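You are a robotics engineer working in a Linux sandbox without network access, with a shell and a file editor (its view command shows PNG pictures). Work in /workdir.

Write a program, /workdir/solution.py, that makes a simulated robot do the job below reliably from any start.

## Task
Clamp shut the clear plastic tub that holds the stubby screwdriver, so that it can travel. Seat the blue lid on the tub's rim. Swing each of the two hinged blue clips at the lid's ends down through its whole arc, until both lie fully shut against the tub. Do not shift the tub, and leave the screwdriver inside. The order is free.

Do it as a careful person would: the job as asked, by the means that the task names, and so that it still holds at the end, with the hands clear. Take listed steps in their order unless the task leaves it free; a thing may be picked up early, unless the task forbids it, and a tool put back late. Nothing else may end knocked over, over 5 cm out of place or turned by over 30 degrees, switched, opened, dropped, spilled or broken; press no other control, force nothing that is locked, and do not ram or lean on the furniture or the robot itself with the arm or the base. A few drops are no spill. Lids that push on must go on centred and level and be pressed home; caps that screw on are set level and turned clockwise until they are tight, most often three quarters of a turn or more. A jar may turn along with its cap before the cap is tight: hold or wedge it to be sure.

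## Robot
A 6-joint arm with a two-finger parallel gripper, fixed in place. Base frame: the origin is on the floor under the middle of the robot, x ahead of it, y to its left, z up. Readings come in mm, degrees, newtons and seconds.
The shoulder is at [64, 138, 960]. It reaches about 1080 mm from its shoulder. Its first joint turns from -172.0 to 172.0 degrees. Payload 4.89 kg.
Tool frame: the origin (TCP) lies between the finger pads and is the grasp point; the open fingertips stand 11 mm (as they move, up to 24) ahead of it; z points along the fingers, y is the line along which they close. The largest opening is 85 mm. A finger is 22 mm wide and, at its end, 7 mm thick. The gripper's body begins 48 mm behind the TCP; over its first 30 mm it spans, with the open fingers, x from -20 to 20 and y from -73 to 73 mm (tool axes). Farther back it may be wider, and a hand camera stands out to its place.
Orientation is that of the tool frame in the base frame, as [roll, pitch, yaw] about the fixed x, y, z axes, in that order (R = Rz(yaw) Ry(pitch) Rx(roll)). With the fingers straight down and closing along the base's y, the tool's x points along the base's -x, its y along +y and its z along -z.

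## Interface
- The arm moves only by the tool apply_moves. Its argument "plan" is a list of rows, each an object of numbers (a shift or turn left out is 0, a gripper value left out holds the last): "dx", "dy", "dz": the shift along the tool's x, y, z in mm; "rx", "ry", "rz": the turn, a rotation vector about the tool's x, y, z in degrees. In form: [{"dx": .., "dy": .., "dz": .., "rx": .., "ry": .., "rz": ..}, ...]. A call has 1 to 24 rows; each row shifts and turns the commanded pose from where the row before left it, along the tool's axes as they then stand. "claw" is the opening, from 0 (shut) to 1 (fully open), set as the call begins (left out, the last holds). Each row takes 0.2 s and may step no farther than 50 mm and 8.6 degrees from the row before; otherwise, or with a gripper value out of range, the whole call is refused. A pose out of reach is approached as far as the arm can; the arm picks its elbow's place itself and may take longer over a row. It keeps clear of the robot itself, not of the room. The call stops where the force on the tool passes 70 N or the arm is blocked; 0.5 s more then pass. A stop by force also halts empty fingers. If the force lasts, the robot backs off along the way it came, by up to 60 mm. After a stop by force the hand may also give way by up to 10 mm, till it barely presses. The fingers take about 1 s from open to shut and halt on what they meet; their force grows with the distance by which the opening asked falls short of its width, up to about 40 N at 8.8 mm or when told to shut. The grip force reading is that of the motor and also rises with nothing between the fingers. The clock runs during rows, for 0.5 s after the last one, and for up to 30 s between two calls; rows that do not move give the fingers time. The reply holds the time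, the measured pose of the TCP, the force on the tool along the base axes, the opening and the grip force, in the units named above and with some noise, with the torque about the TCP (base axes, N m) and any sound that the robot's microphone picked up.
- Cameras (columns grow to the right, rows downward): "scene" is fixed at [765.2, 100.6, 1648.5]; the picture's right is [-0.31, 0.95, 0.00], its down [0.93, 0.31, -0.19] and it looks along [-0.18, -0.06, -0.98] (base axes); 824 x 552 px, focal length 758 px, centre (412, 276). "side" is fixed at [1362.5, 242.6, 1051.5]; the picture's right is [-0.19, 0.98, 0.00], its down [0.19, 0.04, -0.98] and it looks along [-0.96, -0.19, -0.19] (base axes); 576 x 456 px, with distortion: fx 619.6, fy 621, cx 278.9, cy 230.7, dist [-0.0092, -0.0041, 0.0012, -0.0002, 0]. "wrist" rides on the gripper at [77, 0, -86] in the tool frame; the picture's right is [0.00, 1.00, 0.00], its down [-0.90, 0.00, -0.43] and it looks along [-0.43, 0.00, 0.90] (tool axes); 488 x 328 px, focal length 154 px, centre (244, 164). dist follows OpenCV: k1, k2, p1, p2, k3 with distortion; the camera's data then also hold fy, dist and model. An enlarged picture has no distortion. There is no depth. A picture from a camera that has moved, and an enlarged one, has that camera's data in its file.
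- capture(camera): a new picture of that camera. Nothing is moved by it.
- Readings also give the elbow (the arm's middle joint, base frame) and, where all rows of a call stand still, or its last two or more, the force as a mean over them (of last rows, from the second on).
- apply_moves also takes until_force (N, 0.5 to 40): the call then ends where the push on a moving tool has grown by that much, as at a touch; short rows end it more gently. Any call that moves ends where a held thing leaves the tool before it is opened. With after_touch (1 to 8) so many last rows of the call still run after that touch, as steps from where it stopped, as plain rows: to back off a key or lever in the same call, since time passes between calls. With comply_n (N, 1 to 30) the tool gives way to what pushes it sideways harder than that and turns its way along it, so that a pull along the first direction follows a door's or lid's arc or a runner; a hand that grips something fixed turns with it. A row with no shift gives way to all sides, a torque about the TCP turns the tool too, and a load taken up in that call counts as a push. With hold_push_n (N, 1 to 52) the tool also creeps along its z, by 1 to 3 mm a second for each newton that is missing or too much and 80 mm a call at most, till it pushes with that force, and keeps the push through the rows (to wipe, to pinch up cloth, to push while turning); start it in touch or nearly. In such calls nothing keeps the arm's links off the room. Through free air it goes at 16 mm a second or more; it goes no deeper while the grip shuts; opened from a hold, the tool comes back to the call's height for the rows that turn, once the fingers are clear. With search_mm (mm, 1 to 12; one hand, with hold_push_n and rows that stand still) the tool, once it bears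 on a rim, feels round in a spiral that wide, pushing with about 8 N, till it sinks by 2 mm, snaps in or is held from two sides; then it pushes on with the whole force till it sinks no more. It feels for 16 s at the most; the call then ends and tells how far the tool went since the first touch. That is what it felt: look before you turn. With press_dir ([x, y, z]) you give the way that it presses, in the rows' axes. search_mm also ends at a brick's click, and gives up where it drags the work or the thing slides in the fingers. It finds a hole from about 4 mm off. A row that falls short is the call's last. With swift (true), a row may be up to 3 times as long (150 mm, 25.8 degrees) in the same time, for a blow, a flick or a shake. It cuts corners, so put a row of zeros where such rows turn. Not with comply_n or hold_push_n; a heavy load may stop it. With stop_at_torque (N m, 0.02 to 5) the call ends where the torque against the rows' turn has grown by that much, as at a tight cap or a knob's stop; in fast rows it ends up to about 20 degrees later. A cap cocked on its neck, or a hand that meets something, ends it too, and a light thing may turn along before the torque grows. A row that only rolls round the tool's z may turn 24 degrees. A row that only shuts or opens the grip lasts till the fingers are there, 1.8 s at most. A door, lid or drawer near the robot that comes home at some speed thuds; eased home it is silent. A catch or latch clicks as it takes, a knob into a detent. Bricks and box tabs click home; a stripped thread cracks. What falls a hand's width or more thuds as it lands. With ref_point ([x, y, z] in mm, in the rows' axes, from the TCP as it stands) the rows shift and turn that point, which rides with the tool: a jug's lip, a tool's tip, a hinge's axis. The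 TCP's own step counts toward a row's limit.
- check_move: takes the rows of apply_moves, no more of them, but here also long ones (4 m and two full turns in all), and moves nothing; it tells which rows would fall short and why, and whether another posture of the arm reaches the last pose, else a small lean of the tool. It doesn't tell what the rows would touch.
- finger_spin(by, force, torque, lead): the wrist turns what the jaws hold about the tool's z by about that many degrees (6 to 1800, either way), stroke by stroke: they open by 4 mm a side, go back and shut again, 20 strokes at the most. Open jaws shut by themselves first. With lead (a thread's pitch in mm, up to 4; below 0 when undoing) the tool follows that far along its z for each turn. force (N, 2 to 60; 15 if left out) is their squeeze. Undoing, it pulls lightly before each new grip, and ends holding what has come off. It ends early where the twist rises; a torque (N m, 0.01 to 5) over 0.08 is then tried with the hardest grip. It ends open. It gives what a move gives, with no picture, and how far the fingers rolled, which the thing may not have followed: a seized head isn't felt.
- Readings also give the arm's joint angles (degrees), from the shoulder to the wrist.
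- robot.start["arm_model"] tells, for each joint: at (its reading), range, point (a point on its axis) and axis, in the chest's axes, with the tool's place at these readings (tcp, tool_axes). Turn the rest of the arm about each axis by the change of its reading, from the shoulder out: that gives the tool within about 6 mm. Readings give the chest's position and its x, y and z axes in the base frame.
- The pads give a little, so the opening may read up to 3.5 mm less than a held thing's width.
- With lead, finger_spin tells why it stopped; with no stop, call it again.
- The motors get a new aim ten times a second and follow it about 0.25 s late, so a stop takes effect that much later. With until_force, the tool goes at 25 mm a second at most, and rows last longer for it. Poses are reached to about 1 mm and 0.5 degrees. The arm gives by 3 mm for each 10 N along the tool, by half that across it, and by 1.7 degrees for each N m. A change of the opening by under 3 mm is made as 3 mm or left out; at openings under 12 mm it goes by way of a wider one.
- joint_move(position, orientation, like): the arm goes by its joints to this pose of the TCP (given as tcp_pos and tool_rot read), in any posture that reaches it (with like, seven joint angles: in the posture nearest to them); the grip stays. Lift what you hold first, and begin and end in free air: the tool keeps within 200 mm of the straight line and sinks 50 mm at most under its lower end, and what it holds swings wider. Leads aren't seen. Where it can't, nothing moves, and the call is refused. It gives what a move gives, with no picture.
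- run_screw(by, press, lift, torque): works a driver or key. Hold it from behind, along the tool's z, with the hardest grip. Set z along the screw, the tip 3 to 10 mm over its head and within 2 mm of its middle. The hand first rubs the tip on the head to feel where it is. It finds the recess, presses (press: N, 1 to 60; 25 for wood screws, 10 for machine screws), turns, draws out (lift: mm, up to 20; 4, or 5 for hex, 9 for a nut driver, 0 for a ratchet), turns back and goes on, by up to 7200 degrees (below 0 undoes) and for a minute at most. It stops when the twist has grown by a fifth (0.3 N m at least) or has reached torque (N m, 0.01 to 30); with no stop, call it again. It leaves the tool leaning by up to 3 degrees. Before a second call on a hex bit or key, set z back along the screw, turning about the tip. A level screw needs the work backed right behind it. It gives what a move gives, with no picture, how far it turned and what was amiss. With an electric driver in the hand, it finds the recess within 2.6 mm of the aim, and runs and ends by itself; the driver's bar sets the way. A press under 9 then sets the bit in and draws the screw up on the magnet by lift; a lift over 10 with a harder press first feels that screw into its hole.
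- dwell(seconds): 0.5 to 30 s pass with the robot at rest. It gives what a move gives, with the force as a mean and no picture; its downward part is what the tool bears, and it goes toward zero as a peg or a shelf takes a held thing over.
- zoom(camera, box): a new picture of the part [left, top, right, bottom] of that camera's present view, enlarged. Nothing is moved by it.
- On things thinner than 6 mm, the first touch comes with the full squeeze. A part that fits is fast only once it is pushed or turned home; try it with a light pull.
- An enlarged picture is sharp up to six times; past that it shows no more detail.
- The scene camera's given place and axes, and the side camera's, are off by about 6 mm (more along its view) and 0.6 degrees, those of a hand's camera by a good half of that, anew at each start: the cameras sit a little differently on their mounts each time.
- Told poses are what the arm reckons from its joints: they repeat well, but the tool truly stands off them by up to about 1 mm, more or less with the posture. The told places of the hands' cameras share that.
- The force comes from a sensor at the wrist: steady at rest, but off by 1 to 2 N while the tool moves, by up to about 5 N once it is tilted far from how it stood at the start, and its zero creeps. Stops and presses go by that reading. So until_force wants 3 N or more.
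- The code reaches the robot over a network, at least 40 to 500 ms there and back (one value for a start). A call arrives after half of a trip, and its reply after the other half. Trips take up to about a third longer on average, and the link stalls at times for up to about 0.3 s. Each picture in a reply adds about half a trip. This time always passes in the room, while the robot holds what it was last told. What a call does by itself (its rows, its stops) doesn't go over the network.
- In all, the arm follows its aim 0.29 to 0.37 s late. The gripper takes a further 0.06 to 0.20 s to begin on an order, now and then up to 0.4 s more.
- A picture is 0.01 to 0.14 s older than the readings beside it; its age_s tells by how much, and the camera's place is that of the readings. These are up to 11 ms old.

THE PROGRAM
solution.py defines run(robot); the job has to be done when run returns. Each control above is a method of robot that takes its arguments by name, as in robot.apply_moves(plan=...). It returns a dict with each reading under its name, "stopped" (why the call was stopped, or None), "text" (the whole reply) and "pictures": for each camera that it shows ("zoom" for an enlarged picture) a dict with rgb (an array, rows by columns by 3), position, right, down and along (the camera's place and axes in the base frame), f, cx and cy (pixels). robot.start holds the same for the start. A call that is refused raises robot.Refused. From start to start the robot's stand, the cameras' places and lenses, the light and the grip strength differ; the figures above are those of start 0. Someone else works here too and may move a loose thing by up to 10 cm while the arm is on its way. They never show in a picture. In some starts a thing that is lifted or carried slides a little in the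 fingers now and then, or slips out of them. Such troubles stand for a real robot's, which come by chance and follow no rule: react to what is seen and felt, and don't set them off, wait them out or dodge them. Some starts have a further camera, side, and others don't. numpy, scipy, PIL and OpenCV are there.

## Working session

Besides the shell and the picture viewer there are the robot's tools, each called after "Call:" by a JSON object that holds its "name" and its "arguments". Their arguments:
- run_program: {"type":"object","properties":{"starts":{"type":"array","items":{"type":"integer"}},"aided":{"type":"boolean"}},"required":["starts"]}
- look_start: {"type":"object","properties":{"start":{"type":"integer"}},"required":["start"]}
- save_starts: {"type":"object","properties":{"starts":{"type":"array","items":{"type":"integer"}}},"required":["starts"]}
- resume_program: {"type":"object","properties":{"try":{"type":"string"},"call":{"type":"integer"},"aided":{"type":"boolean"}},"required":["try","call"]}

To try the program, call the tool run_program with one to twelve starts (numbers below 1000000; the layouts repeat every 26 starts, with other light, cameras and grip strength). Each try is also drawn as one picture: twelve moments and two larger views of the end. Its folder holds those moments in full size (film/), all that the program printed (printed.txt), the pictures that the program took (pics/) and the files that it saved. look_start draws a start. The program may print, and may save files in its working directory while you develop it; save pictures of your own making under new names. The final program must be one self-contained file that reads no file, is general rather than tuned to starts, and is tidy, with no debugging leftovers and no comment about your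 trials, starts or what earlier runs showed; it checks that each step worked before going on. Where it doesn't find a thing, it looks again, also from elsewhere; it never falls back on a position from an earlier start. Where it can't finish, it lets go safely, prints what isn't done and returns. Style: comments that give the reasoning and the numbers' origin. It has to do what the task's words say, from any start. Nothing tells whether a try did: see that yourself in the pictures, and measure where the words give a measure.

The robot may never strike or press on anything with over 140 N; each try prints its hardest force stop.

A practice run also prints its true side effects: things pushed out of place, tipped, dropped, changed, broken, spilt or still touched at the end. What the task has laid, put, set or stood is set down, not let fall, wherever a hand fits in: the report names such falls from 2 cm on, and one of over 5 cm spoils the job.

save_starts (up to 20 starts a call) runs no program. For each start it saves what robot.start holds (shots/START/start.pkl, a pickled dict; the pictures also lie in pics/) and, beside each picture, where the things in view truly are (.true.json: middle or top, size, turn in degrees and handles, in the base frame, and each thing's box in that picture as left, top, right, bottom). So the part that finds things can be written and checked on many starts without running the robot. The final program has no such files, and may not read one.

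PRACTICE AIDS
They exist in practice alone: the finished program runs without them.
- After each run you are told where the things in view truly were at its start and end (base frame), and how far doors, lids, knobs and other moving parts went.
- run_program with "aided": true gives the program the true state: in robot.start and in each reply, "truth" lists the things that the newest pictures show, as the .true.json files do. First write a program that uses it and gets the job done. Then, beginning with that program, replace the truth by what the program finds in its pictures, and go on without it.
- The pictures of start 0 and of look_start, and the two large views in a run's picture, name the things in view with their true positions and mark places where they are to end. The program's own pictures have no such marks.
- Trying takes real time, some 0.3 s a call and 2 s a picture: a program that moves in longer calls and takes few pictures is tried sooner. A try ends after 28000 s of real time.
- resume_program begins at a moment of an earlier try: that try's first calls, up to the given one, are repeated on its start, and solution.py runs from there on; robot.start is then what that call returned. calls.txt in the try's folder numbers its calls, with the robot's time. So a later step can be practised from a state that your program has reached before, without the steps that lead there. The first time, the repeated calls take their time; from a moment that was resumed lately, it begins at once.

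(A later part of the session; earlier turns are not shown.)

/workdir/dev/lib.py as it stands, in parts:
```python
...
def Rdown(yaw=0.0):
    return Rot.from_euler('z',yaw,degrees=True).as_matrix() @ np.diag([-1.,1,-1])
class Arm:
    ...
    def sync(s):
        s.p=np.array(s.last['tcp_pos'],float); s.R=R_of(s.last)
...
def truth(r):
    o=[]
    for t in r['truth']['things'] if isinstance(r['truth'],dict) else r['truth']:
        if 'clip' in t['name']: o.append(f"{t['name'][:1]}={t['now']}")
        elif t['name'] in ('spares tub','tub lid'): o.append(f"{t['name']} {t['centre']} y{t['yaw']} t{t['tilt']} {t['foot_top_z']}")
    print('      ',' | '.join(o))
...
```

```bash
cd /workdir; cat > dev/e6.py <<'E'
import pickle
def run(robot):
    LOG=[]
    try: job(robot,LOG)
    finally: pickle.dump(LOG,open('log.pkl','wb'))
def job(robot,LOG):
    a=Arm(robot); T={}
    def note(r,tag):
        for t in r['truth']['things'] if isinstance(r['truth'],dict) else r['truth']:
            if t['name'] in ('spares tub','tub lid') and t['name'] in T and np.linalg.norm(np.subtract(T[t['name']]['centre'],t['centre'])[:2])>3 and tag[:4]!='held': print('  MOVED',tag,t['name'],t['centre'],t['yaw'],t['tilt'])
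            T[t['name']]=t
        LOG.append((tag,r,a.last))
    def view(tag,box):
        r=robot.zoom(camera='wrist',box=box); note(r,tag); return r
    def go(p,R=None,**kw):
        a.sync(); r=a.go(p,R,**kw)
        for l in r['text'].split('\n'):
            if 'heard' in l or 'left' in l: print('  ',r['time_s'],l)
        return r
    def pose(n):
        y=(T[n]['yaw']+90+90)%180-90
        return np.array(T[n]['centre']),y,Rot.from_euler('z',y,degrees=True).as_matrix()
    note(robot.start,'start')
    note(robot.capture(camera='scene'),'scene')
    c=np.array(T['tub lid']['centre'] if 'tub lid' in T else (np.add(T['left lid clip']['centre'],T['right lid clip']['centre']))/2)
    go([c[0],c[1],1000],Rdown(0))
    view('survey',[0,0,488,328])
    c,y,Rl=pose('tub lid')
    for yaw in (90,0,-90):
        go([c[0],c[1],890],Rdown(yaw+y)); view('lid',[122,60,366,224])
    c,y,Rl=pose('spares tub')
    go(c+Rl@[0,-52,135],Rdown(y-90)); view('tub',[92,0,396,204])
    go(c+Rl@[0,-97.5,65]); view('tubnear',[92,0,396,204])
    go(c+Rl@[0,-97.5,130])
    c,y,Rl=pose('tub lid')
    go(c+Rl@[0,-97.5,130],Rdown(y-90))
    go(c+Rl@[0,-97.5,50],claw=.7); view('hover',[92,0,396,204])
    c,y,Rl=pose('tub lid')
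    go(c+Rl@[0,-97.5,28],Rdown(y-90),step=10)
    go(c+Rl@[0,-97.5,10],step=2,until_force=4)
    z=a.last['tcp_pos'][2]
    g=c+Rl@[0,-97.5,0]; g[2]=z+4
    go(g,step=3); a.last=robot.apply_moves(plan=Z*2,claw=0.0)
    view('held0',[92,0,396,204]); p0=np.array(a.last['tcp_pos'])
    go(g+[0,0,85],step=10); view('held1',[92,0,396,204])
    t,ty,Rt=pose('spares tub')
    G=t+Rt@[0,-97.5,0]; G[2]=z+4+56
    go(G+Rt@[-110,0,29],Rdown(ty-90),step=20); view('heldside',[122,0,488,246])
    t,ty,Rt=pose('spares tub')
    G=t+Rt@[0,-97.5,0]; G[2]=z+4+56
    go(G+[0,0,29],step=20)
    go(G+[0,0,14],step=5); view('held2',[92,0,396,204])
    print('  touch',z,'lid',T['tub lid']['centre'],T['tub lid']['yaw'],T['tub lid']['tilt'],a.last['gripper_width'])
    G[:2]+=(p0-g)[:2]
    o=[]
    for h in (11,9,7.5,6,4.5):
        r=go(G+[0,0,h],Rdown(ty-90),step=2); o.append((np.array(r['tcp_pos'])-G).round(1).tolist())
    r=go(G+[0,0,-3],step=1.5,until_force=3); o.append((np.array(r['tcp_pos'])-G).round(1).tolist())
    print('  ',o,r['wrist_torque'])
    view('held3',[92,0,396,204])
    r=a.last=robot.apply_moves(plan=Z*2,claw=0.7)
    print('  ',[l for l in r['text'].split('\n') if 'heard' in l])
    go(t+Rt@[0,-97.5,100],step=20)
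    go(t+Rt@[0,-52,135],claw=1); view('seated',[92,0,396,204]); truth(LOG[-1][1])
    go(t+[0,0,80],claw=0)
    t,ty,Rt=pose('tub lid')
    def tcp(side,ang,r=14):
        th=np.radians(ang)
        u=np.array([np.sin(th),-np.cos(th)]); n=np.array([np.cos(th),np.sin(th)])
        c=np.array([85.5,2.5])+r*u+(4+1)*n
        return t+Rt@[0,side*(c[0]+7),c[1]+20]
    for side in (-1,1):
        go(tcp(side,100)+[0,0,20]); go(tcp(side,110),step=5)
        for ang in (80,55,30,10): go(tcp(side,ang),step=2)
        go(a.p+Rt@[0,side*8,0]); go(a.p+[0,0,45])
        if side<0: go(t+Rt@[0,-52,105]); view('oneclip',[92,0,396,204])
    go(t+Rt@[0,-52,105],claw=1); view('final',[92,0,396,204]); truth(LOG[-1][1])
E
cat dev/lib.py dev/e6.py > solution.py
```

```text
(no output)
```

Call:
{"name": "run_program", "arguments": {"starts": [1,2,3,14,16,18,19,21], "aided": true}}

```text
start 1: the program ran to its end; ended at 90 s after 61 calls; force stops 0; side effects: none; picture: runs/010_start1/film.png
truly, at the start (base frame, mm): spares tub middle [770.0, 350.0, 790.0], turned -90.0 degrees; right lid clip middle [740.0, 5.0, 767.0], turned to 99.9 degrees (shut 0.0, open 100.0); left lid clip middle [740.0, 195.0, 767.0], turned to 99.9 degrees (shut 0.0, open 100.0); tub lid middle [740.0, 100.0, 763.0], turned -90.0 degrees; stubby screwdriver middle [770.0, 350.0, 778.0], turned -90.0 degrees
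truly, at the end (base frame, mm): spares tub middle [770.0, 350.0, 790.0], turned -90.0 degrees; right lid clip middle [771.0, 265.0, 812.0], turned to 0.1 degrees (shut 0.0, open 100.0); left lid clip middle [769.0, 435.0, 812.0], turned to 0.2 degrees (shut 0.0, open 100.0); tub lid middle [770.0, 350.0, 819.0], turned -90.0 degrees; stubby screwdriver middle [770.0, 350.0, 778.0], turned -90.0 degrees; usb supply plug middle [980.0, 310.0, 783.0], turned -90.0 degrees; cell checker middle [1025.0, 425.0, 770.0], turned -78.0 degrees; third propeller nut middle [928.0, -6.0, 869.0], turned -90.0 degrees; third motor middle [928.0, -6.0, 834.0], turned to 0.0 degrees (shut 0.0, open 360.0); yellow note pad middle [1091.0, 154.0, 763.0], turned 73.0 degrees; fireproof charging mat middle [1125.0, 445.0, 762.0], turned -90.0 degrees; notebook cover middle [1171.0, 312.0, 773.0], turned to -0.0 degrees (shut 0.0, open 180.0); blue pen middle [1159.0, 199.0, 765.0], turned -163.0 degrees; white notebook middle [1171.0, 312.0, 766.0], turned 4.0 degrees; black flight battery middle [1131.0, 107.0, 777.0], turned -113.0 degrees
truly, parts that move: right lid clip turns from 0 (shut) to 100 (open) degrees: 99.9 at the start, 0.1 to 100 on the way, 0.1 at the end; left lid clip turns from 0 (shut) to 100 (open) degrees: 99.9 at the start, 0.2 to 100 on the way, 0.2 at the end; third motor turns from 0 (shut) to 360 (open) degrees: 0 at the start, 0 to 0 on the way, 0 at the end; notebook cover turns from 0 (shut) to 180 (open) degrees: -0 at the start, -0 to -0 on the way, -0 at the end; fourth motor turns from 0 (shut) to 360 (open) degrees: 0 at the start, 0 to 0 on the way, 0 at the end; top drawer unit drawer slides from 0 (shut) to 455 (open) mm: 0 at the start, 0 to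 0 on the way, 0 at the end
  touch 779.8 lid [770.0, 349.0, 827.0] -90.0 5 44.1
   [[0.5, 0.4, 11.3], [-0.6, -0.1, 9.0], [-0.1, -0.2, 7.7], [-0.2, 0.0, 7.0], [0.5, 0.2, 3.8], [0.5, -0.1, -0.5]] [0.13, -0.08, -0.02]
   ['heard: snap']
       spares tub [770.0, 350.0, 790.0] y-90.0 t0 [760.0, 820.0] | r=100.0 | l=100.0 | tub lid [770.0, 350.0, 819.0] y-90.0 t0 [816.0, 823.0]
   68.8 heard: click
   85.2 heard: click
       spares tub [770.0, 350.0, 790.0] y-90.0 t0 [760.0, 820.0] | r=0.1 | l=0.2 | tub lid [770.0, 350.0, 819.0] y-90.0 t0 [816.0, 823.0]

start 2: the program ran to its end; ended at 83 s after 61 calls; force stops 2, the hardest at 84 N; side effects: none; picture: runs/010_start2/film.png
truly, at the start (base frame, mm): spares tub middle [770.0, 300.0, 790.0], turned -90.0 degrees; right lid clip middle [740.0, -45.0, 767.0], turned to 99.9 degrees (shut 0.0, open 100.0); left lid clip middle [740.0, 145.0, 767.0], turned to 99.9 degrees (shut 0.0, open 100.0); third propeller nut middle [928.0, -56.0, 869.0], turned -90.0 degrees; tub lid middle [740.0, 50.0, 763.0], turned -90.0 degrees; third motor middle [928.0, -56.0, 834.0], turned to 0.0 degrees (shut 0.0, open 360.0)
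truly, at the end (base frame, mm): spares tub middle [770.0, 300.0, 790.0], turned -90.0 degrees; right lid clip middle [746.0, -60.0, 767.0], turned to 99.8 degrees (shut 0.0, open 100.0); left lid clip middle [747.0, 130.0, 767.0], turned to 99.9 degrees (shut 0.0, open 100.0); tub lid middle [746.0, 35.0, 763.0], turned -90.0 degrees; third propeller nut middle [928.0, -56.0, 869.0], turned -90.0 degrees; third motor middle [928.0, -56.0, 834.0], turned to 0.0 degrees (shut 0.0, open 360.0); stubby screwdriver middle [770.0, 300.0, 778.0], turned -90.0 degrees; white battery balance plug middle [1061.0, -47.0, 763.0], turned -38.0 degrees; yellow battery power plug middle [1067.0, -91.0, 825.0], turned -6.0 degrees; drone power socket middle [1065.0, -112.0, 828.0], turned -6.0 degrees; radio module middle [1019.0, -205.0, 844.0], turned -40.0 degrees; black balance wire middle [1086.0, -13.0, 765.0]; blue balance wire middle [1088.0, -15.0, 765.0]; yellow balance wire middle [1090.0, -16.0, 765.0]; red balance wire middle [1093.0, -17.0, 765.0]; drone return lead middle [1072.0, -148.0, 806.0]
truly, parts that move: right lid clip turns from 0 (shut) to 100 (open) degrees: 99.9 at the start, 98 to 100 on the way, 99.8 at the end; left lid clip turns from 0 (shut) to 100 (open) degrees: 99.9 at the start, 98.2 to 100 on the way, 99.9 at the end; third motor turns from 0 (shut) to 360 (open) degrees: 0 at the start, 0 to 0 on the way, 0 at the end; notebook cover turns from 0 (shut) to 180 (open) degrees: -0 at the start, -0 to -0 on the way, -0 at the end; top drawer unit drawer slides from 0 (shut) to 455 (open) mm: 0 at the start, 0 to 0 on the way, 0 at the end; fourth motor turns from 0 (shut) to 360 (open) degrees: 0 at the start, 0 to 0 on the way, 0 at the end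; servo tester knob turns from 0 (shut) to 180 (open) degrees: 90 at the start, 90 to 90 on the way, 90 at the end
   29.9 stopped in row 6: the held thing left the tool; the commanded pose is now the measured one
  touch 779.7 lid [742.0, 48.0, 763.0] -90.0 0 0.0
   [[-0.2, 0.3, 11.7], [0.0, 0.2, 8.4], [-0.1, -0.8, 7.7], [0.0, 0.3, 5.9], [-0.1, 0.2, 4.6], [-0.1, 0.3, -3.0]] [-0.08, -0.04, 0.0]
   []
       spares tub [770.0, 300.0, 790.0] y-90.0 t0 [760.0, 820.0] | r=100.0 | l=100.0 | tub lid [742.0, 48.0, 763.0] y-90.0 t0 [760.0, 767.0]
  MOVED oneclip tub lid [744.0, 40.0, 763.0] -90.0 0
  MOVED final tub lid [746.0, 35.0, 763.0] -90.0 0
       spares tub [770.0, 300.0, 790.0] y-90.0 t0 [760.0, 820.0] | r=99.8 | l=99.9 | tub lid [746.0, 35.0, 763.0] y-90.0 t0 [760.0, 767.0]

start 3: the program ran to its end; ended at 79 s after 61 calls; force stops 2, the hardest at 88 N; side effects: none; picture: runs/010_start3/film.png
truly, at the start (base frame, mm): spares tub middle [770.0, 250.0, 790.0], turned -90.0 degrees; right lid clip middle [740.0, -95.0, 767.0], turned to 99.9 degrees (shut 0.0, open 100.0); left lid clip middle [740.0, 95.0, 767.0], turned to 99.9 degrees (shut 0.0, open 100.0); tub lid middle [740.0, 0.0, 763.0], turned -90.0 degrees; third propeller nut middle [928.0, -106.0, 869.0], turned -90.0 degrees; third motor middle [928.0, -106.0, 834.0], turned to 0.0 degrees (shut 0.0, open 360.0); stubby screwdriver middle [770.0, 250.0, 778.0], turned -90.0 degrees
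truly, at the end (base frame, mm): spares tub middle [770.0, 250.0, 790.0], turned -90.0 degrees; right lid clip middle [743.0, -114.0, 767.0], turned to 99.8 degrees (shut 0.0, open 100.0); left lid clip middle [743.0, 76.0, 767.0], turned to 100.0 degrees (shut 0.0, open 100.0); tub lid middle [743.0, -19.0, 763.0], turned -90.0 degrees; third propeller nut middle [928.0, -106.0, 869.0], turned -90.0 degrees; third motor middle [928.0, -106.0, 834.0], turned to 0.0 degrees (shut 0.0, open 360.0); black motor screw middle [1021.0, -83.0, 763.0], turned 145.0 degrees; stubby screwdriver middle [770.0, 250.0, 778.0], turned -90.0 degrees; white battery balance plug middle [1061.0, -97.0, 763.0], turned -38.0 degrees; drone power socket middle [1065.0, -162.0, 828.0], turned -6.0 degrees; black battery lead middle [1084.0, -81.0, 803.0]; radio module middle [1019.0, -255.0, 844.0], turned -40.0 degrees; black balance wire middle [1086.0, -63.0, 765.0]; blue balance wire middle [1088.0, -65.0, 765.0]; drone return lead middle [1072.0, -198.0, 806.0]; yellow balance wire middle [1090.0, -66.0, 765.0]
truly, parts that move: right lid clip turns from 0 (shut) to 100 (open) degrees: 99.9 at the start, 98.1 to 100 on the way, 99.8 at the end; left lid clip turns from 0 (shut) to 100 (open) degrees: 99.9 at the start, 98 to 100 on the way, 100 at the end; third motor turns from 0 (shut) to 360 (open) degrees: 0 at the start, 0 to 0 on the way, 0 at the end; notebook cover turns from 0 (shut) to 180 (open) degrees: -0 at the start, -0 to -0 on the way, -0 at the end; top drawer unit drawer slides from 0 (shut) to 455 (open) mm: 0 at the start, 0 to 0 on the way, 0 at the end; fourth motor turns from 0 (shut) to 360 (open) degrees: 0 at the start, 0 to 0 on the way, 0 at the end
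   27.9 stopped in row 9: the held thing left the tool; the commanded pose is now the measured one
  touch 779.2 lid [740.0, -7.0, 763.0] -90.0 0 0.0
   [[0.3, 0.3, 11.3], [0.2, -0.4, 8.3], [-1.4, 0.0, 7.3], [1.1, 0.4, 6.7], [0.2, -0.3, 4.2], [-0.5, 0.6, -2.4]] [0.01, 0.04, 0.0]
   []
       spares tub [770.0, 250.0, 790.0] y-90.0 t0 [760.0, 820.0] | r=99.8 | l=99.9 | tub lid [740.0, -7.0, 763.0] y-90.0 t0 [760.0, 767.0]
  MOVED oneclip tub lid [742.0, -16.0, 763.0] -90.0 0
  MOVED final tub lid [743.0, -19.0, 763.0] -90.0 0
       spares tub [770.0, 250.0, 790.0] y-90.0 t0 [760.0, 820.0] | r=99.8 | l=100.0 | tub lid [743.0, -19.0, 763.0] y-90.0 t0 [760.0, 767.0]

start 14: the program ran to its end; ended at 80 s after 61 calls; force stops 0; side effects: none; picture: runs/010_start14/film.png
truly, at the start (base frame, mm): spares tub middle [770.0, 300.0, 790.0], turned -90.0 degrees; right lid clip middle [740.0, -45.0, 767.0], turned to 99.9 degrees (shut 0.0, open 100.0); left lid clip middle [740.0, 145.0, 767.0], turned to 99.9 degrees (shut 0.0, open 100.0); tub lid middle [740.0, 50.0, 763.0], turned -90.0 degrees
truly, at the end (base frame, mm): spares tub middle [770.0, 300.0, 790.0], turned -89.0 degrees; right lid clip middle [771.0, 215.0, 812.0], turned to 0.1 degrees (shut 0.0, open 100.0); left lid clip middle [770.0, 385.0, 812.0], turned to 0.2 degrees (shut 0.0, open 100.0); tub lid middle [770.0, 300.0, 819.0], turned -90.0 degrees; stubby screwdriver middle [770.0, 300.0, 778.0], turned -89.0 degrees; usb supply plug middle [980.0, 260.0, 783.0], turned -90.0 degrees; cell checker middle [1025.0, 375.0, 770.0], turned -78.0 degrees; third propeller nut middle [928.0, -56.0, 869.0], turned -90.0 degrees; third motor middle [928.0, -56.0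, 834.0], turned to 0.0 degrees (shut 0.0, open 360.0); yellow note pad middle [1091.0, 104.0, 763.0], turned 73.0 degrees; fireproof charging mat middle [1125.0, 395.0, 762.0], turned -90.0 degrees; notebook cover middle [1171.0, 262.0, 773.0], turned to -0.0 degrees (shut 0.0, open 180.0); blue pen middle [1159.0, 149.0, 765.0], turned -163.0 degrees; white notebook middle [1171.0, 262.0, 766.0], turned 4.0 degrees; black flight battery middle [1131.0, 57.0, 777.0], turned -113.0 degrees; black battery lead middle [1084.0, -31.0, 803.0]
truly, parts that move: right lid clip turns from 0 (shut) to 100 (open) degrees: 99.9 at the start, 0.1 to 99.9 on the way, 0.1 at the end; left lid clip turns from 0 (shut) to 100 (open) degrees: 99.9 at the start, 0.2 to 100 on the way, 0.2 at the end; third motor turns from 0 (shut) to 360 (open) degrees: 0 at the start, 0 to 0 on the way, 0 at the end; notebook cover turns from 0 (shut) to 180 (open) degrees: -0 at the start, -0 to -0 on the way, -0 at the end; top drawer unit drawer slides from 0 (shut) to 455 (open) mm: 0 at the start, 0 to 0 on the way, 0 at the end; servo tester knob turns from 0 (shut) to 180 (open) degrees: 90 at the start, 90 to 90 on the way, 90 at the end
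  touch 778.2 lid [770.0, 300.0, 831.0] -90.0 2 44.1
   [[0.5, 0.3, 11.4], [0.0, -0.1, 9.1], [-0.2, -0.2, 7.8], [0.0, -0.1, 5.6], [-0.2, 0.0, 4.4], [-0.1, 0.0, 0.2]] [-0.03, 0.04, 0.02]
   ['heard: snap']
       spares tub [770.0, 300.0, 790.0] y-90.0 t0 [760.0, 820.0] | r=99.9 | l=100.0 | tub lid [770.0, 300.0, 819.0] y-90.0 t0 [816.0, 823.0]
   62.8 heard: click
   76.2 heard: click
       spares tub [770.0, 300.0, 790.0] y-89.0 t0 [760.0, 820.0] | r=0.1 | l=0.2 | tub lid [770.0, 300.0, 819.0] y-90.0 t0 [816.0, 823.0]

start 16: the program ran to its end; ended at 76 s after 61 calls; force stops 0; side effects: none; picture: runs/010_start16/film.png
truly, at the start (base frame, mm): spares tub middle [770.0, 350.0, 790.0], turned -90.0 degrees; right lid clip middle [740.0, 5.0, 767.0], turned to 99.9 degrees (shut 0.0, open 100.0); left lid clip middle [740.0, 195.0, 767.0], turned to 99.9 degrees (shut 0.0, open 100.0); tub lid middle [740.0, 100.0, 763.0], turned -90.0 degrees; stubby screwdriver middle [770.0, 350.0, 778.0], turned -90.0 degrees; third propeller nut middle [928.0, -6.0, 869.0], turned -90.0 degrees; third motor middle [928.0, -6.0, 834.0], turned to 0.0 degrees (shut 0.0, open 360.0)
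truly, at the end (base frame, mm): spares tub middle [770.0, 350.0, 790.0], turned -90.0 degrees; right lid clip middle [769.0, 264.0, 812.0], turned to 0.0 degrees (shut 0.0, open 100.0); left lid clip middle [769.0, 435.0, 812.0], turned to 0.2 degrees (shut 0.0, open 100.0); tub lid middle [769.0, 349.0, 819.0], turned -90.0 degrees; stubby screwdriver middle [770.0, 350.0, 778.0], turned -90.0 degrees; usb supply plug middle [980.0, 310.0, 783.0], turned -90.0 degrees; cell checker middle [1025.0, 425.0, 770.0], turned -78.0 degrees; third propeller nut middle [928.0, -6.0, 869.0], turned -90.0 degrees; third motor middle [928.0, -6.0, 834.0], turned to 0.0 degrees (shut 0.0, open 360.0); yellow note pad middle [1091.0, 154.0, 763.0], turned 73.0 degrees; servo tester mains plug middle [1035.0, 560.0, 785.0], turned -90.0 degrees; servo tester mains cord middle [994.0, 599.0, 770.0]; fireproof charging mat middle [1125.0, 445.0, 762.0], turned -90.0 degrees; bench scale tare button middle [916.0, 666.0, 779.0], slid to -0.0 (shut 0.0, open 2.0); notebook cover middle [1171.0, 312.0, 773.0], turned to -0.0 degrees (shut 0.0, open 180.0); blue pen middle [1159.0, 199.0, 765.0], turned -163.0 degrees
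truly, parts that move: right lid clip turns from 0 (shut) to 100 (open) degrees: 99.9 at the start, 0 to 100 on the way, 0 at the end; left lid clip turns from 0 (shut) to 100 (open) degrees: 99.9 at the start, 0.2 to 100 on the way, 0.2 at the end; third motor turns from 0 (shut) to 360 (open) degrees: 0 at the start, 0 to 0 on the way, 0 at the end; bench scale tare button slides from 0 (shut) to 2 (open) mm: -0 at the start, -0 to -0 on the way, -0 at the end; notebook cover turns from 0 (shut) to 180 (open) degrees: -0 at the start, -0 to -0 on the way, -0 at the end; top drawer unit drawer slides from 0 (shut) to 455 (open) mm: 0 at the start, 0 to 0 on the way, 0 at the end; servo tester knob turns from 0 (shut) to 180 (open) degrees: 90 at the start, 90 to 90 on the way, 90 at the end; servo tester switch turns from -22 (shut) to 22 (open) degrees: -22 at the start, -22 to -22 on the way, -22 at the end
  touch 778.8 lid [770.0, 349.0, 831.0] -90.0 2 43.9
   [[0.2, 0.5, 11.3], [0.2, -0.5, 9.1], [0.1, 0.5, 7.1], [0.3, -0.3, 5.8], [-0.6, 0.4, 4.9], [-0.4, -0.4, 0.2]] [0.05, 0.0, 0.0]
   ['heard: snap']
       spares tub [770.0, 350.0, 790.0] y-90.0 t0 [760.0, 820.0] | r=100.0 | l=100.0 | tub lid [769.0, 350.0, 819.0] y-90.0 t0 [816.0, 823.0]
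   58.0 heard: click
   72.3 heard: click
       spares tub [770.0, 350.0, 790.0] y-90.0 t0 [760.0, 820.0] | r=0.0 | l=0.2 | tub lid [769.0, 349.0, 819.0] y-90.0 t0 [816.0, 823.0]

start 18: the program ran to its end; ended at 83 s after 61 calls; force stops 0; side effects: none; picture: runs/010_start18/film.png
truly, at the start (base frame, mm): spares tub middle [770.0, 250.0, 790.0], turned -90.0 degrees; right lid clip middle [740.0, -95.0, 767.0], turned to 99.9 degrees (shut 0.0, open 100.0); left lid clip middle [740.0, 95.0, 767.0], turned to 99.9 degrees (shut 0.0, open 100.0); tub lid middle [740.0, 0.0, 763.0], turned -90.0 degrees; third propeller nut middle [928.0, -105.0, 869.0], turned -90.0 degrees; third motor middle [928.0, -105.0, 834.0], turned to 0.0 degrees (shut 0.0, open 360.0); stubby screwdriver middle [770.0, 250.0, 778.0], turned -90.0 degrees
truly, at the end (base frame, mm): spares tub middle [770.0, 250.0, 790.0], turned -91.0 degrees; right lid clip middle [770.0, 164.0, 812.0], turned to 0.0 degrees (shut 0.0, open 100.0); left lid clip middle [771.0, 335.0, 812.0], turned to 0.2 degrees (shut 0.0, open 100.0); tub lid middle [770.0, 249.0, 819.0], turned -90.0 degrees; stubby screwdriver middle [770.0, 250.0, 778.0], turned -91.0 degrees; usb supply plug middle [980.0, 210.0, 783.0], turned -90.0 degrees; cell checker middle [1025.0, 325.0, 770.0], turned -78.0 degrees; third propeller nut middle [928.0, -105.0, 869.0], turned -90.0 degrees; third motor middle [928.0, -105.0, 834.0], turned to 0.0 degrees (shut 0.0, open 360.0); yellow note pad middle [1091.0, 54.0, 763.0], turned 73.0 degrees; black motor screw middle [1021.0, -83.0, 763.0], turned 145.0 degrees; fireproof charging mat middle [1125.0, 345.0, 762.0], turned -90.0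 degrees; notebook cover middle [1171.0, 213.0, 773.0], turned to -0.0 degrees (shut 0.0, open 180.0); blue pen middle [1159.0, 99.0, 765.0], turned -163.0 degrees; white notebook middle [1171.0, 213.0, 766.0], turned 4.0 degrees; black flight battery middle [1131.0, 8.0, 777.0], turned -113.0 degrees
truly, parts that move: right lid clip turns from 0 (shut) to 100 (open) degrees: 99.9 at the start, 0 to 99.9 on the way, 0 at the end; left lid clip turns from 0 (shut) to 100 (open) degrees: 99.9 at the start, 0.2 to 100 on the way, 0.2 at the end; third motor turns from 0 (shut) to 360 (open) degrees: 0 at the start, 0 to 0 on the way, 0 at the end; notebook cover turns from 0 (shut) to 180 (open) degrees: -0 at the start, -0 to -0 on the way, -0 at the end; top drawer unit drawer slides from 0 (shut) to 455 (open) mm: 0 at the start, 0 to 0 on the way, 0 at the end
  touch 779.2 lid [769.0, 250.0, 832.0] -90.0 2 44.0
   [[0.4, -0.6, 11.5], [-0.2, 0.2, 8.5], [-0.2, 0.2, 7.6], [0.3, -0.3, 5.9], [0.1, -0.3, 5.0], [0.0, -0.2, -0.4]] [0.02, 0.02, 0.0]
   ['heard: snap']
       spares tub [770.0, 250.0, 790.0] y-90.0 t0 [760.0, 820.0] | r=99.8 | l=100.0 | tub lid [770.0, 250.0, 819.0] y-90.0 t0 [816.0, 823.0]
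   64.6 heard: click
   78.5 heard: click
       spares tub [770.0, 250.0, 790.0] y-91.0 t0 [760.0, 820.0] | r=0.0 | l=0.2 | tub lid [770.0, 249.0, 819.0] y-90.0 t0 [816.0, 823.0]

start 19: the program ran to its end; ended at 79 s after 61 calls; force stops 0; side effects: none; picture: runs/010_start19/film.png
truly, at the start (base frame, mm): spares tub middle [770.0, 350.0, 790.0], turned -90.0 degrees; right lid clip middle [740.0, 5.0, 767.0], turned to 99.9 degrees (shut 0.0, open 100.0); left lid clip middle [740.0, 195.0, 767.0], turned to 99.9 degrees (shut 0.0, open 100.0)
truly, at the end (base frame, mm): spares tub middle [771.0, 350.0, 790.0], turned -90.0 degrees; right lid clip middle [770.0, 265.0, 812.0], turned to 0.0 degrees (shut 0.0, open 100.0); left lid clip middle [771.0, 435.0, 812.0], turned to 0.2 degrees (shut 0.0, open 100.0); tub lid middle [771.0, 350.0, 819.0], turned -91.0 degrees; stubby screwdriver middle [771.0, 350.0, 778.0], turned -90.0 degrees; usb supply plug middle [980.0, 310.0, 783.0], turned -90.0 degrees; cell checker middle [1025.0, 425.0, 770.0], turned -78.0 degrees; yellow note pad middle [1091.0, 154.0, 763.0], turned 73.0 degrees; fireproof charging mat middle [1125.0, 445.0, 762.0], turned -90.0 degrees; blue pen middle [1159.0, 199.0, 765.0], turned -163.0 degrees; notebook cover middle [1171.0, 312.0, 773.0], turned to -0.0 degrees (shut 0.0, open 180.0); white notebook middle [1171.0, 312.0, 766.0], turned 4.0 degrees; black flight battery middle [1131.0, 107.0, 777.0], turned -113.0 degrees
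truly, parts that move: right lid clip turns from 0 (shut) to 100 (open) degrees: 99.9 at the start, 0 to 100 on the way, 0 at the end; left lid clip turns from 0 (shut) to 100 (open) degrees: 99.9 at the start, 0.2 to 100 on the way, 0.2 at the end; third motor turns from 0 (shut) to 360 (open) degrees: 0 at the start, 0 to 0 on the way, 0 at the end; top drawer unit drawer slides from 0 (shut) to 455 (open) mm: 0 at the start, 0 to 0 on the way, 0 at the end; notebook cover turns from 0 (shut) to 180 (open) degrees: -0 at the start, -0 to -0 on the way, -0 at the end
  touch 778.8 lid [770.0, 350.0, 831.0] -90.0 2 44.0
   [[1.0, 0.2, 11.1], [-0.8, 0.2, 8.7], [0.2, -0.9, 7.5], [0.2, 0.0, 6.3], [0.3, 0.1, 4.3], [-0.5, 0.1, 0.2]] [0.06, -0.01, 0.0]
   ['heard: snap']
       spares tub [770.0, 350.0, 790.0] y-90.0 t0 [760.0, 820.0] | r=100.0 | l=100.0 | tub lid [770.0, 350.0, 819.0] y-90.0 t0 [816.0, 823.0]
   60.5 heard: click
   74.6 heard: click
       spares tub [771.0, 350.0, 790.0] y-90.0 t0 [760.0, 820.0] | r=0.0 | l=0.2 | tub lid [771.0, 350.0, 819.0] y-91.0 t0 [816.0, 823.0]

start 21: the program ran to its end; ended at 82 s after 61 calls; force stops 0; side effects: none; picture: runs/010_start21/film.png
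truly, at the start (base frame, mm): spares tub middle [770.0, 300.0, 790.0], turned -90.0 degrees; right lid clip middle [740.0, -45.0, 767.0], turned to 99.9 degrees (shut 0.0, open 100.0); left lid clip middle [740.0, 145.0, 767.0], turned to 99.9 degrees (shut 0.0, open 100.0)
truly, at the end (base frame, mm): spares tub middle [769.0, 300.0, 790.0], turned -89.0 degrees; right lid clip middle [770.0, 215.0, 812.0], turned to 0.0 degrees (shut 0.0, open 100.0); left lid clip middle [769.0, 385.0, 812.0], turned to 0.2 degrees (shut 0.0, open 100.0); tub lid middle [770.0, 300.0, 819.0], turned -89.0 degrees; stubby screwdriver middle [769.0, 300.0, 778.0], turned -89.0 degrees; usb supply plug middle [980.0, 260.0, 783.0], turned -90.0 degrees; cell checker middle [1025.0, 375.0, 770.0], turned -78.0 degrees; third propeller nut middle [928.0, -55.0, 869.0], turned -90.0 degrees; third motor middle [928.0, -55.0, 834.0], turned to 0.0 degrees (shut 0.0, open 360.0); yellow note pad middle [1091.0, 104.0, 763.0], turned 73.0 degrees; servo tester mains plug middle [1035.0, 510.0, 785.0], turned -90.0 degrees; servo tester mains cord middle [994.0, 549.0, 770.0]; fireproof charging mat middle [1125.0, 395.0, 762.0], turned -90.0 degrees; bench scale tare button middle [916.0, 616.0, 779.0], slid to -0.0 (shut 0.0, open 2.0); notebook cover middle [1171.0, 263.0, 773.0], turned to -0.0 degrees (shut 0.0, open 180.0); blue pen middle [1159.0, 149.0, 765.0], turned -163.0 degrees
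truly, parts that move: right lid clip turns from 0 (shut) to 100 (open) degrees: 99.9 at the start, 0 to 99.9 on the way, 0 at the end; left lid clip turns from 0 (shut) to 100 (open) degrees: 99.9 at the start, 0.2 to 100 on the way, 0.2 at the end; third motor turns from 0 (shut) to 360 (open) degrees: 0 at the start, 0 to 0 on the way, 0 at the end; bench scale tare button slides from 0 (shut) to 2 (open) mm: -0 at the start, -0 to -0 on the way, -0 at the end; notebook cover turns from 0 (shut) to 180 (open) degrees: -0 at the start, -0 to -0 on the way, -0 at the end; top drawer unit drawer slides from 0 (shut) to 455 (open) mm: 0 at the start, 0 to 0 on the way, 0 at the end; servo tester knob turns from 0 (shut) to 180 (open) degrees: 90 at the start, 90 to 90 on the way, 90 at the end; servo tester switch turns from -22 (shut) to 22 (open) degrees: -22 at the start, -22 to -22 on the way, -22 at the end
  touch 779.5 lid [770.0, 300.0, 831.0] -90.0 2 44.0
   [[0.1, -0.1, 11.6], [-0.9, 0.1, 8.4], [0.2, -0.2, 8.4], [0.1, 0.0, 5.4], [0.2, 0.1, 4.0], [0.3, -0.2, -0.1]] [0.01, -0.1, 0.02]
   ['heard: snap']
       spares tub [770.0, 300.0, 790.0] y-90.0 t0 [760.0, 820.0] | r=99.9 | l=100.0 | tub lid [770.0, 300.0, 819.0] y-90.0 t0 [816.0, 823.0]
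   63.9 heard: click
   78.2 heard: click
       spares tub [769.0, 300.0, 790.0] y-89.0 t0 [760.0, 820.0] | r=0.0 | l=0.2 | tub lid [770.0, 300.0, 819.0] y-89.0 t0 [816.0, 823.0]
```

```bash
cd /workdir; ls runs/010_start1; cat > /tmp/v.py <<'E'
import pickle,cv2,numpy as np,sys
from scipy.spatial.transform import Rotation as Rot
ims=[]
for s in (1,2,3,14):
    L=pickle.load(open(f'runs/010_start{s}/log.pkl','rb'))
    for tag,r,last in L:
        if 'zoom' not in r['pictures']: continue
        c=r['pictures']['zoom']
        R=Rot.from_euler('xyz',last['tool_rot'],degrees=True).as_matrix()
        th=r['truth']['things'] if isinstance(r['truth'],dict) else r['truth']
        if tag.startswith('held') and s<4: print(s,tag,last['tcp_pos'],last['gripper_width'],(R.T@(c['position']-last['tcp_pos'])).round(1),[(t['centre'],t.get('tilt'),t.get('now')) for t in th if t['name'] in('tub lid','right lid clip')])
        if s==14:
            im=c['rgb'][:,:,::-1].copy(); cv2.putText(im,tag,(5,20),0,0.7,(0,0,255),2); ims.append(cv2.resize(im,(420,282),interpolation=cv2.INTER_AREA))
print(r.keys(),c.keys(),c['f'],c['cx'],c['cy'])
while len(ims)%4: ims.append(ims[0]*0)
cv2.imwrite('/tmp/a.png',np.vstack([np.hstack(ims[i:i+4]) for i in range(0,len(ims),4)]))
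E
python3 /tmp/v.py
```

```text
calls.txt
film
film.png
log.pkl
pics
printed.txt
solution.py
1 held0 [739.8, 2.5, 783.5] 44.1 [ 77.1   0.5 -86. ] [([740.0, 5.0, 767.0], None, 99.7), ([740.0, 100.0, 763.0], 0, None)]
1 held1 [739.7, 2.3, 869.3] 44.1 [ 77.5   0.3 -85.6] [([739.0, 5.0, 852.0], None, 98.0), ([740.0, 100.0, 847.0], 2, None)]
1 heldside [660.5, 254.1, 868.8] 44.1 [ 76.7   0.5 -85.6] [([660.0, 256.0, 853.0], None, 98.2), ([660.0, 350.0, 841.0], 5, None)]
1 held2 [770.0, 252.1, 853.9] 44.1 [ 76.9   0.5 -85.8] [([770.0, 254.0, 838.0], None, 98.3), ([770.0, 349.0, 827.0], 5, None)]
1 held3 [770.3, 252.4, 839.3] 44.1 [ 77.2   0.1 -85.6] [([770.0, 255.0, 823.0], None, 100.0), ([770.0, 350.0, 820.0], 0, None)]
2 held0 [739.4, -47.9, 783.8] 44.1 [ 76.9  -0.3 -84.5] [([739.0, -45.0, 767.0], None, 99.9), ([740.0, 50.0, 763.0], 0, None)]
2 held1 [739.2, -46.5, 838.9] 0.3 [ 76.9   0.4 -84.2] [([743.0, -47.0, 767.0], None, 100.0), ([742.0, 48.0, 763.0], 0, None)]
2 heldside [660.7, 202.7, 869.0] 0.0 [ 76.7  -0.  -84.9] [([743.0, -47.0, 767.0], None, 100.0), ([742.0, 48.0, 763.0], 0, None)]
2 held2 [770.4, 202.4, 853.3] 0.0 [ 76.8  -0.2 -84.7] [([743.0, -47.0, 767.0], None, 100.0), ([742.0, 48.0, 763.0], 0, None)]
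2 held3 [769.3, 202.4, 836.7] 0.0 [ 76.9  -0.  -84.7] [([743.0, -47.0, 767.0], None, 100.0), ([742.0, 48.0, 763.0], 0, None)]
3 held0 [739.7, -97.5, 783.5] 44.0 [ 76.1   0.1 -85.7] [([740.0, -95.0, 767.0], None, 99.9), ([740.0, 0.0, 764.0], 0, None)]
3 held1 [740.7, -97.5, 867.6] 9.5 [ 76.3  -0.4 -85.9] [([740.0, -102.0, 767.0], None, 99.8), ([740.0, -7.0, 763.0], 0, None)]
3 heldside [659.8, 152.8, 867.7] 0.0 [ 76.2   0.1 -86. ] [([740.0, -102.0, 767.0], None, 99.8), ([740.0, -7.0, 763.0], 0, None)]
3 held2 [769.8, 152.7, 853.1] 0.0 [ 76.5  -0.  -85.6] [([740.0, -102.0, 767.0], None, 99.8), ([740.0, -7.0, 763.0], 0, None)]
3 held3 [769.2, 153.1, 836.8] 0.0 [ 76.4  -0.2 -85.7] [([740.0, -102.0, 767.0], None, 99.8), ([740.0, -7.0, 763.0], 0, None)]
dict_keys(['stopped', 'text', '1.61 times; it has an f, cx and cy of its own', 'truth', 'pictures']) dict_keys(['position', 'right', 'down', 'along', 'f', 'cx', 'cy', 'age_s', 'rgb']) 247.2 244.0 263.3
```

View /tmp/a.png

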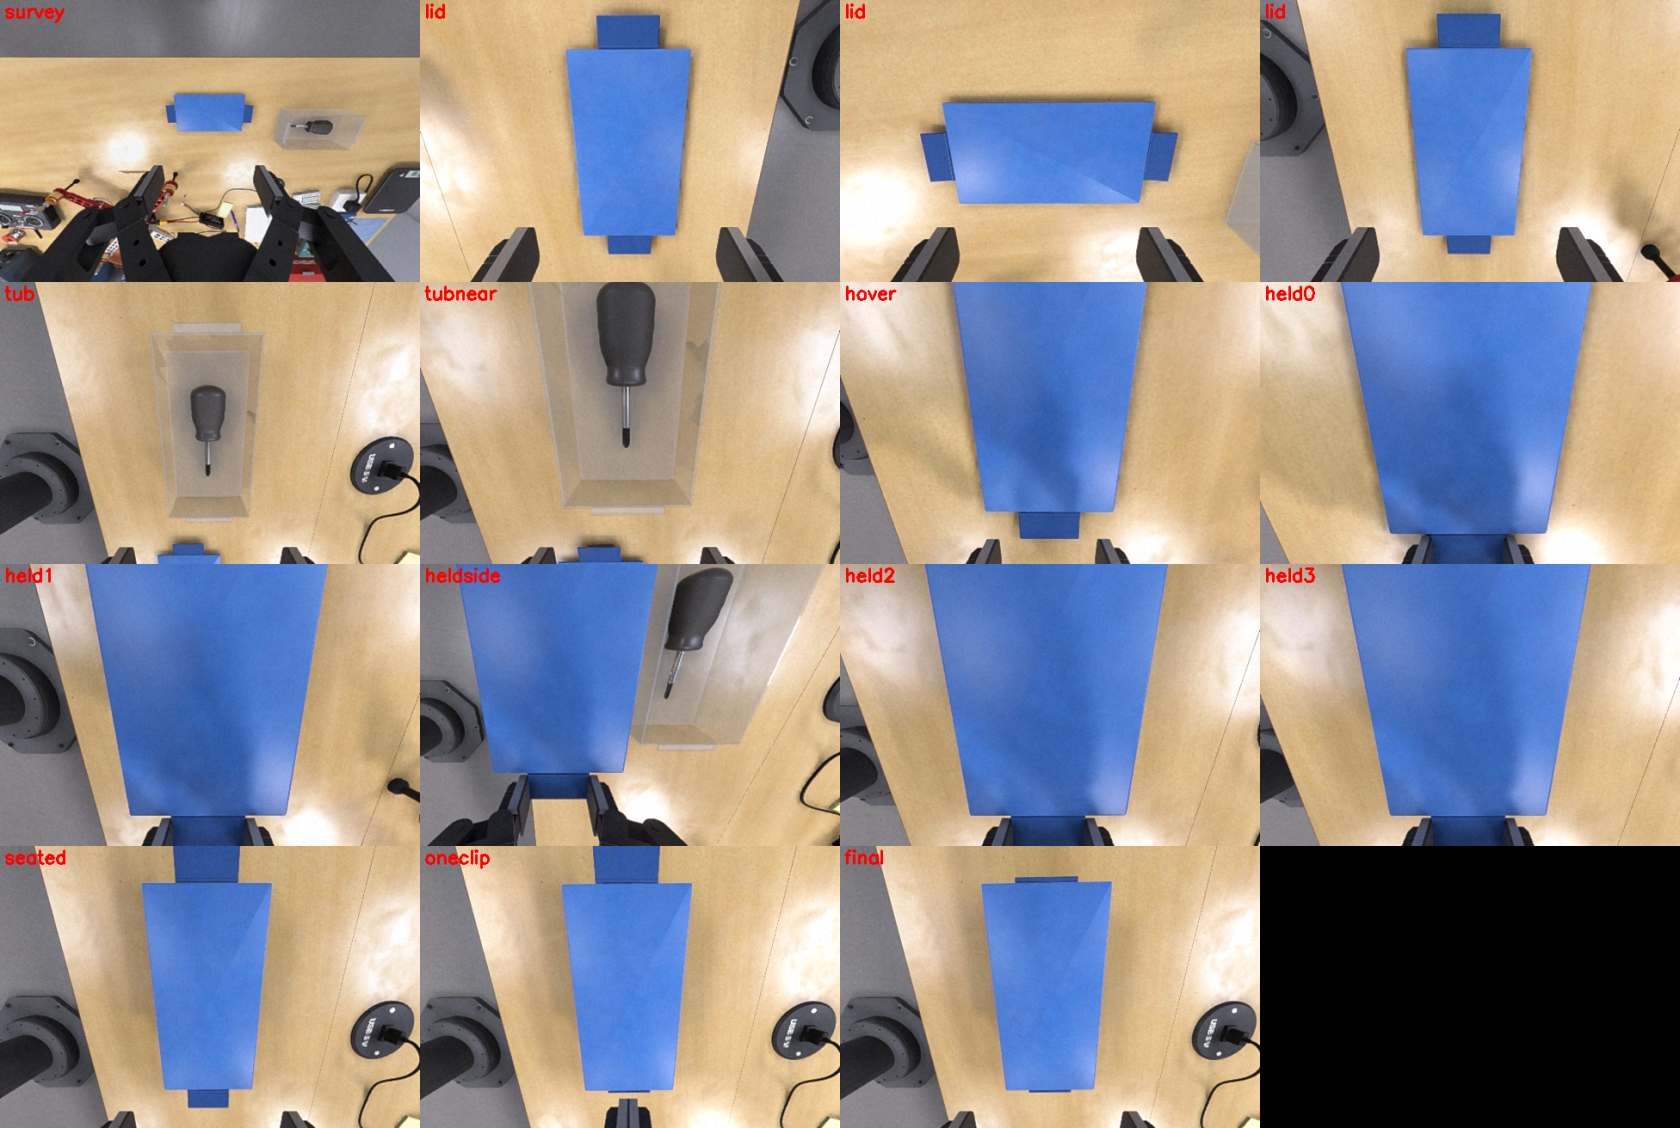

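```bash
cd /workdir; cat > /tmp/v.py <<'E'
import pickle,cv2,numpy as np,sys
rows=[]
for s in (1,3,16,18,19):
    L=pickle.load(open(f'runs/010_start{s}/log.pkl','rb'))
    c=[r for tag,r,last in L if tag=='tub'][0]['pictures']['zoom']
    im=c['rgb'][30:300,160:330].astype(np.float32)
    g=cv2.GaussianBlur(im,(0,0),0.8)
    ch=np.log((g[...,2]+8)/(g[...,0]+8))
    def n(x):
        lo,hi=np.percentile(x,[1,90]); return np.repeat(np.clip((x-lo)/(hi-lo)*255,0,255)[...,None],3,2)
    rows.append(cv2.resize(np.vstack([im[...,::-1],n(ch)]).astype(np.uint8),None,fx=1.8,fy=1.8,interpolation=cv2.INTER_CUBIC))
cv2.imwrite('/tmp/a.png',np.hstack(rows))
E
python3 /tmp/v.py
```

```text
(no output)
```

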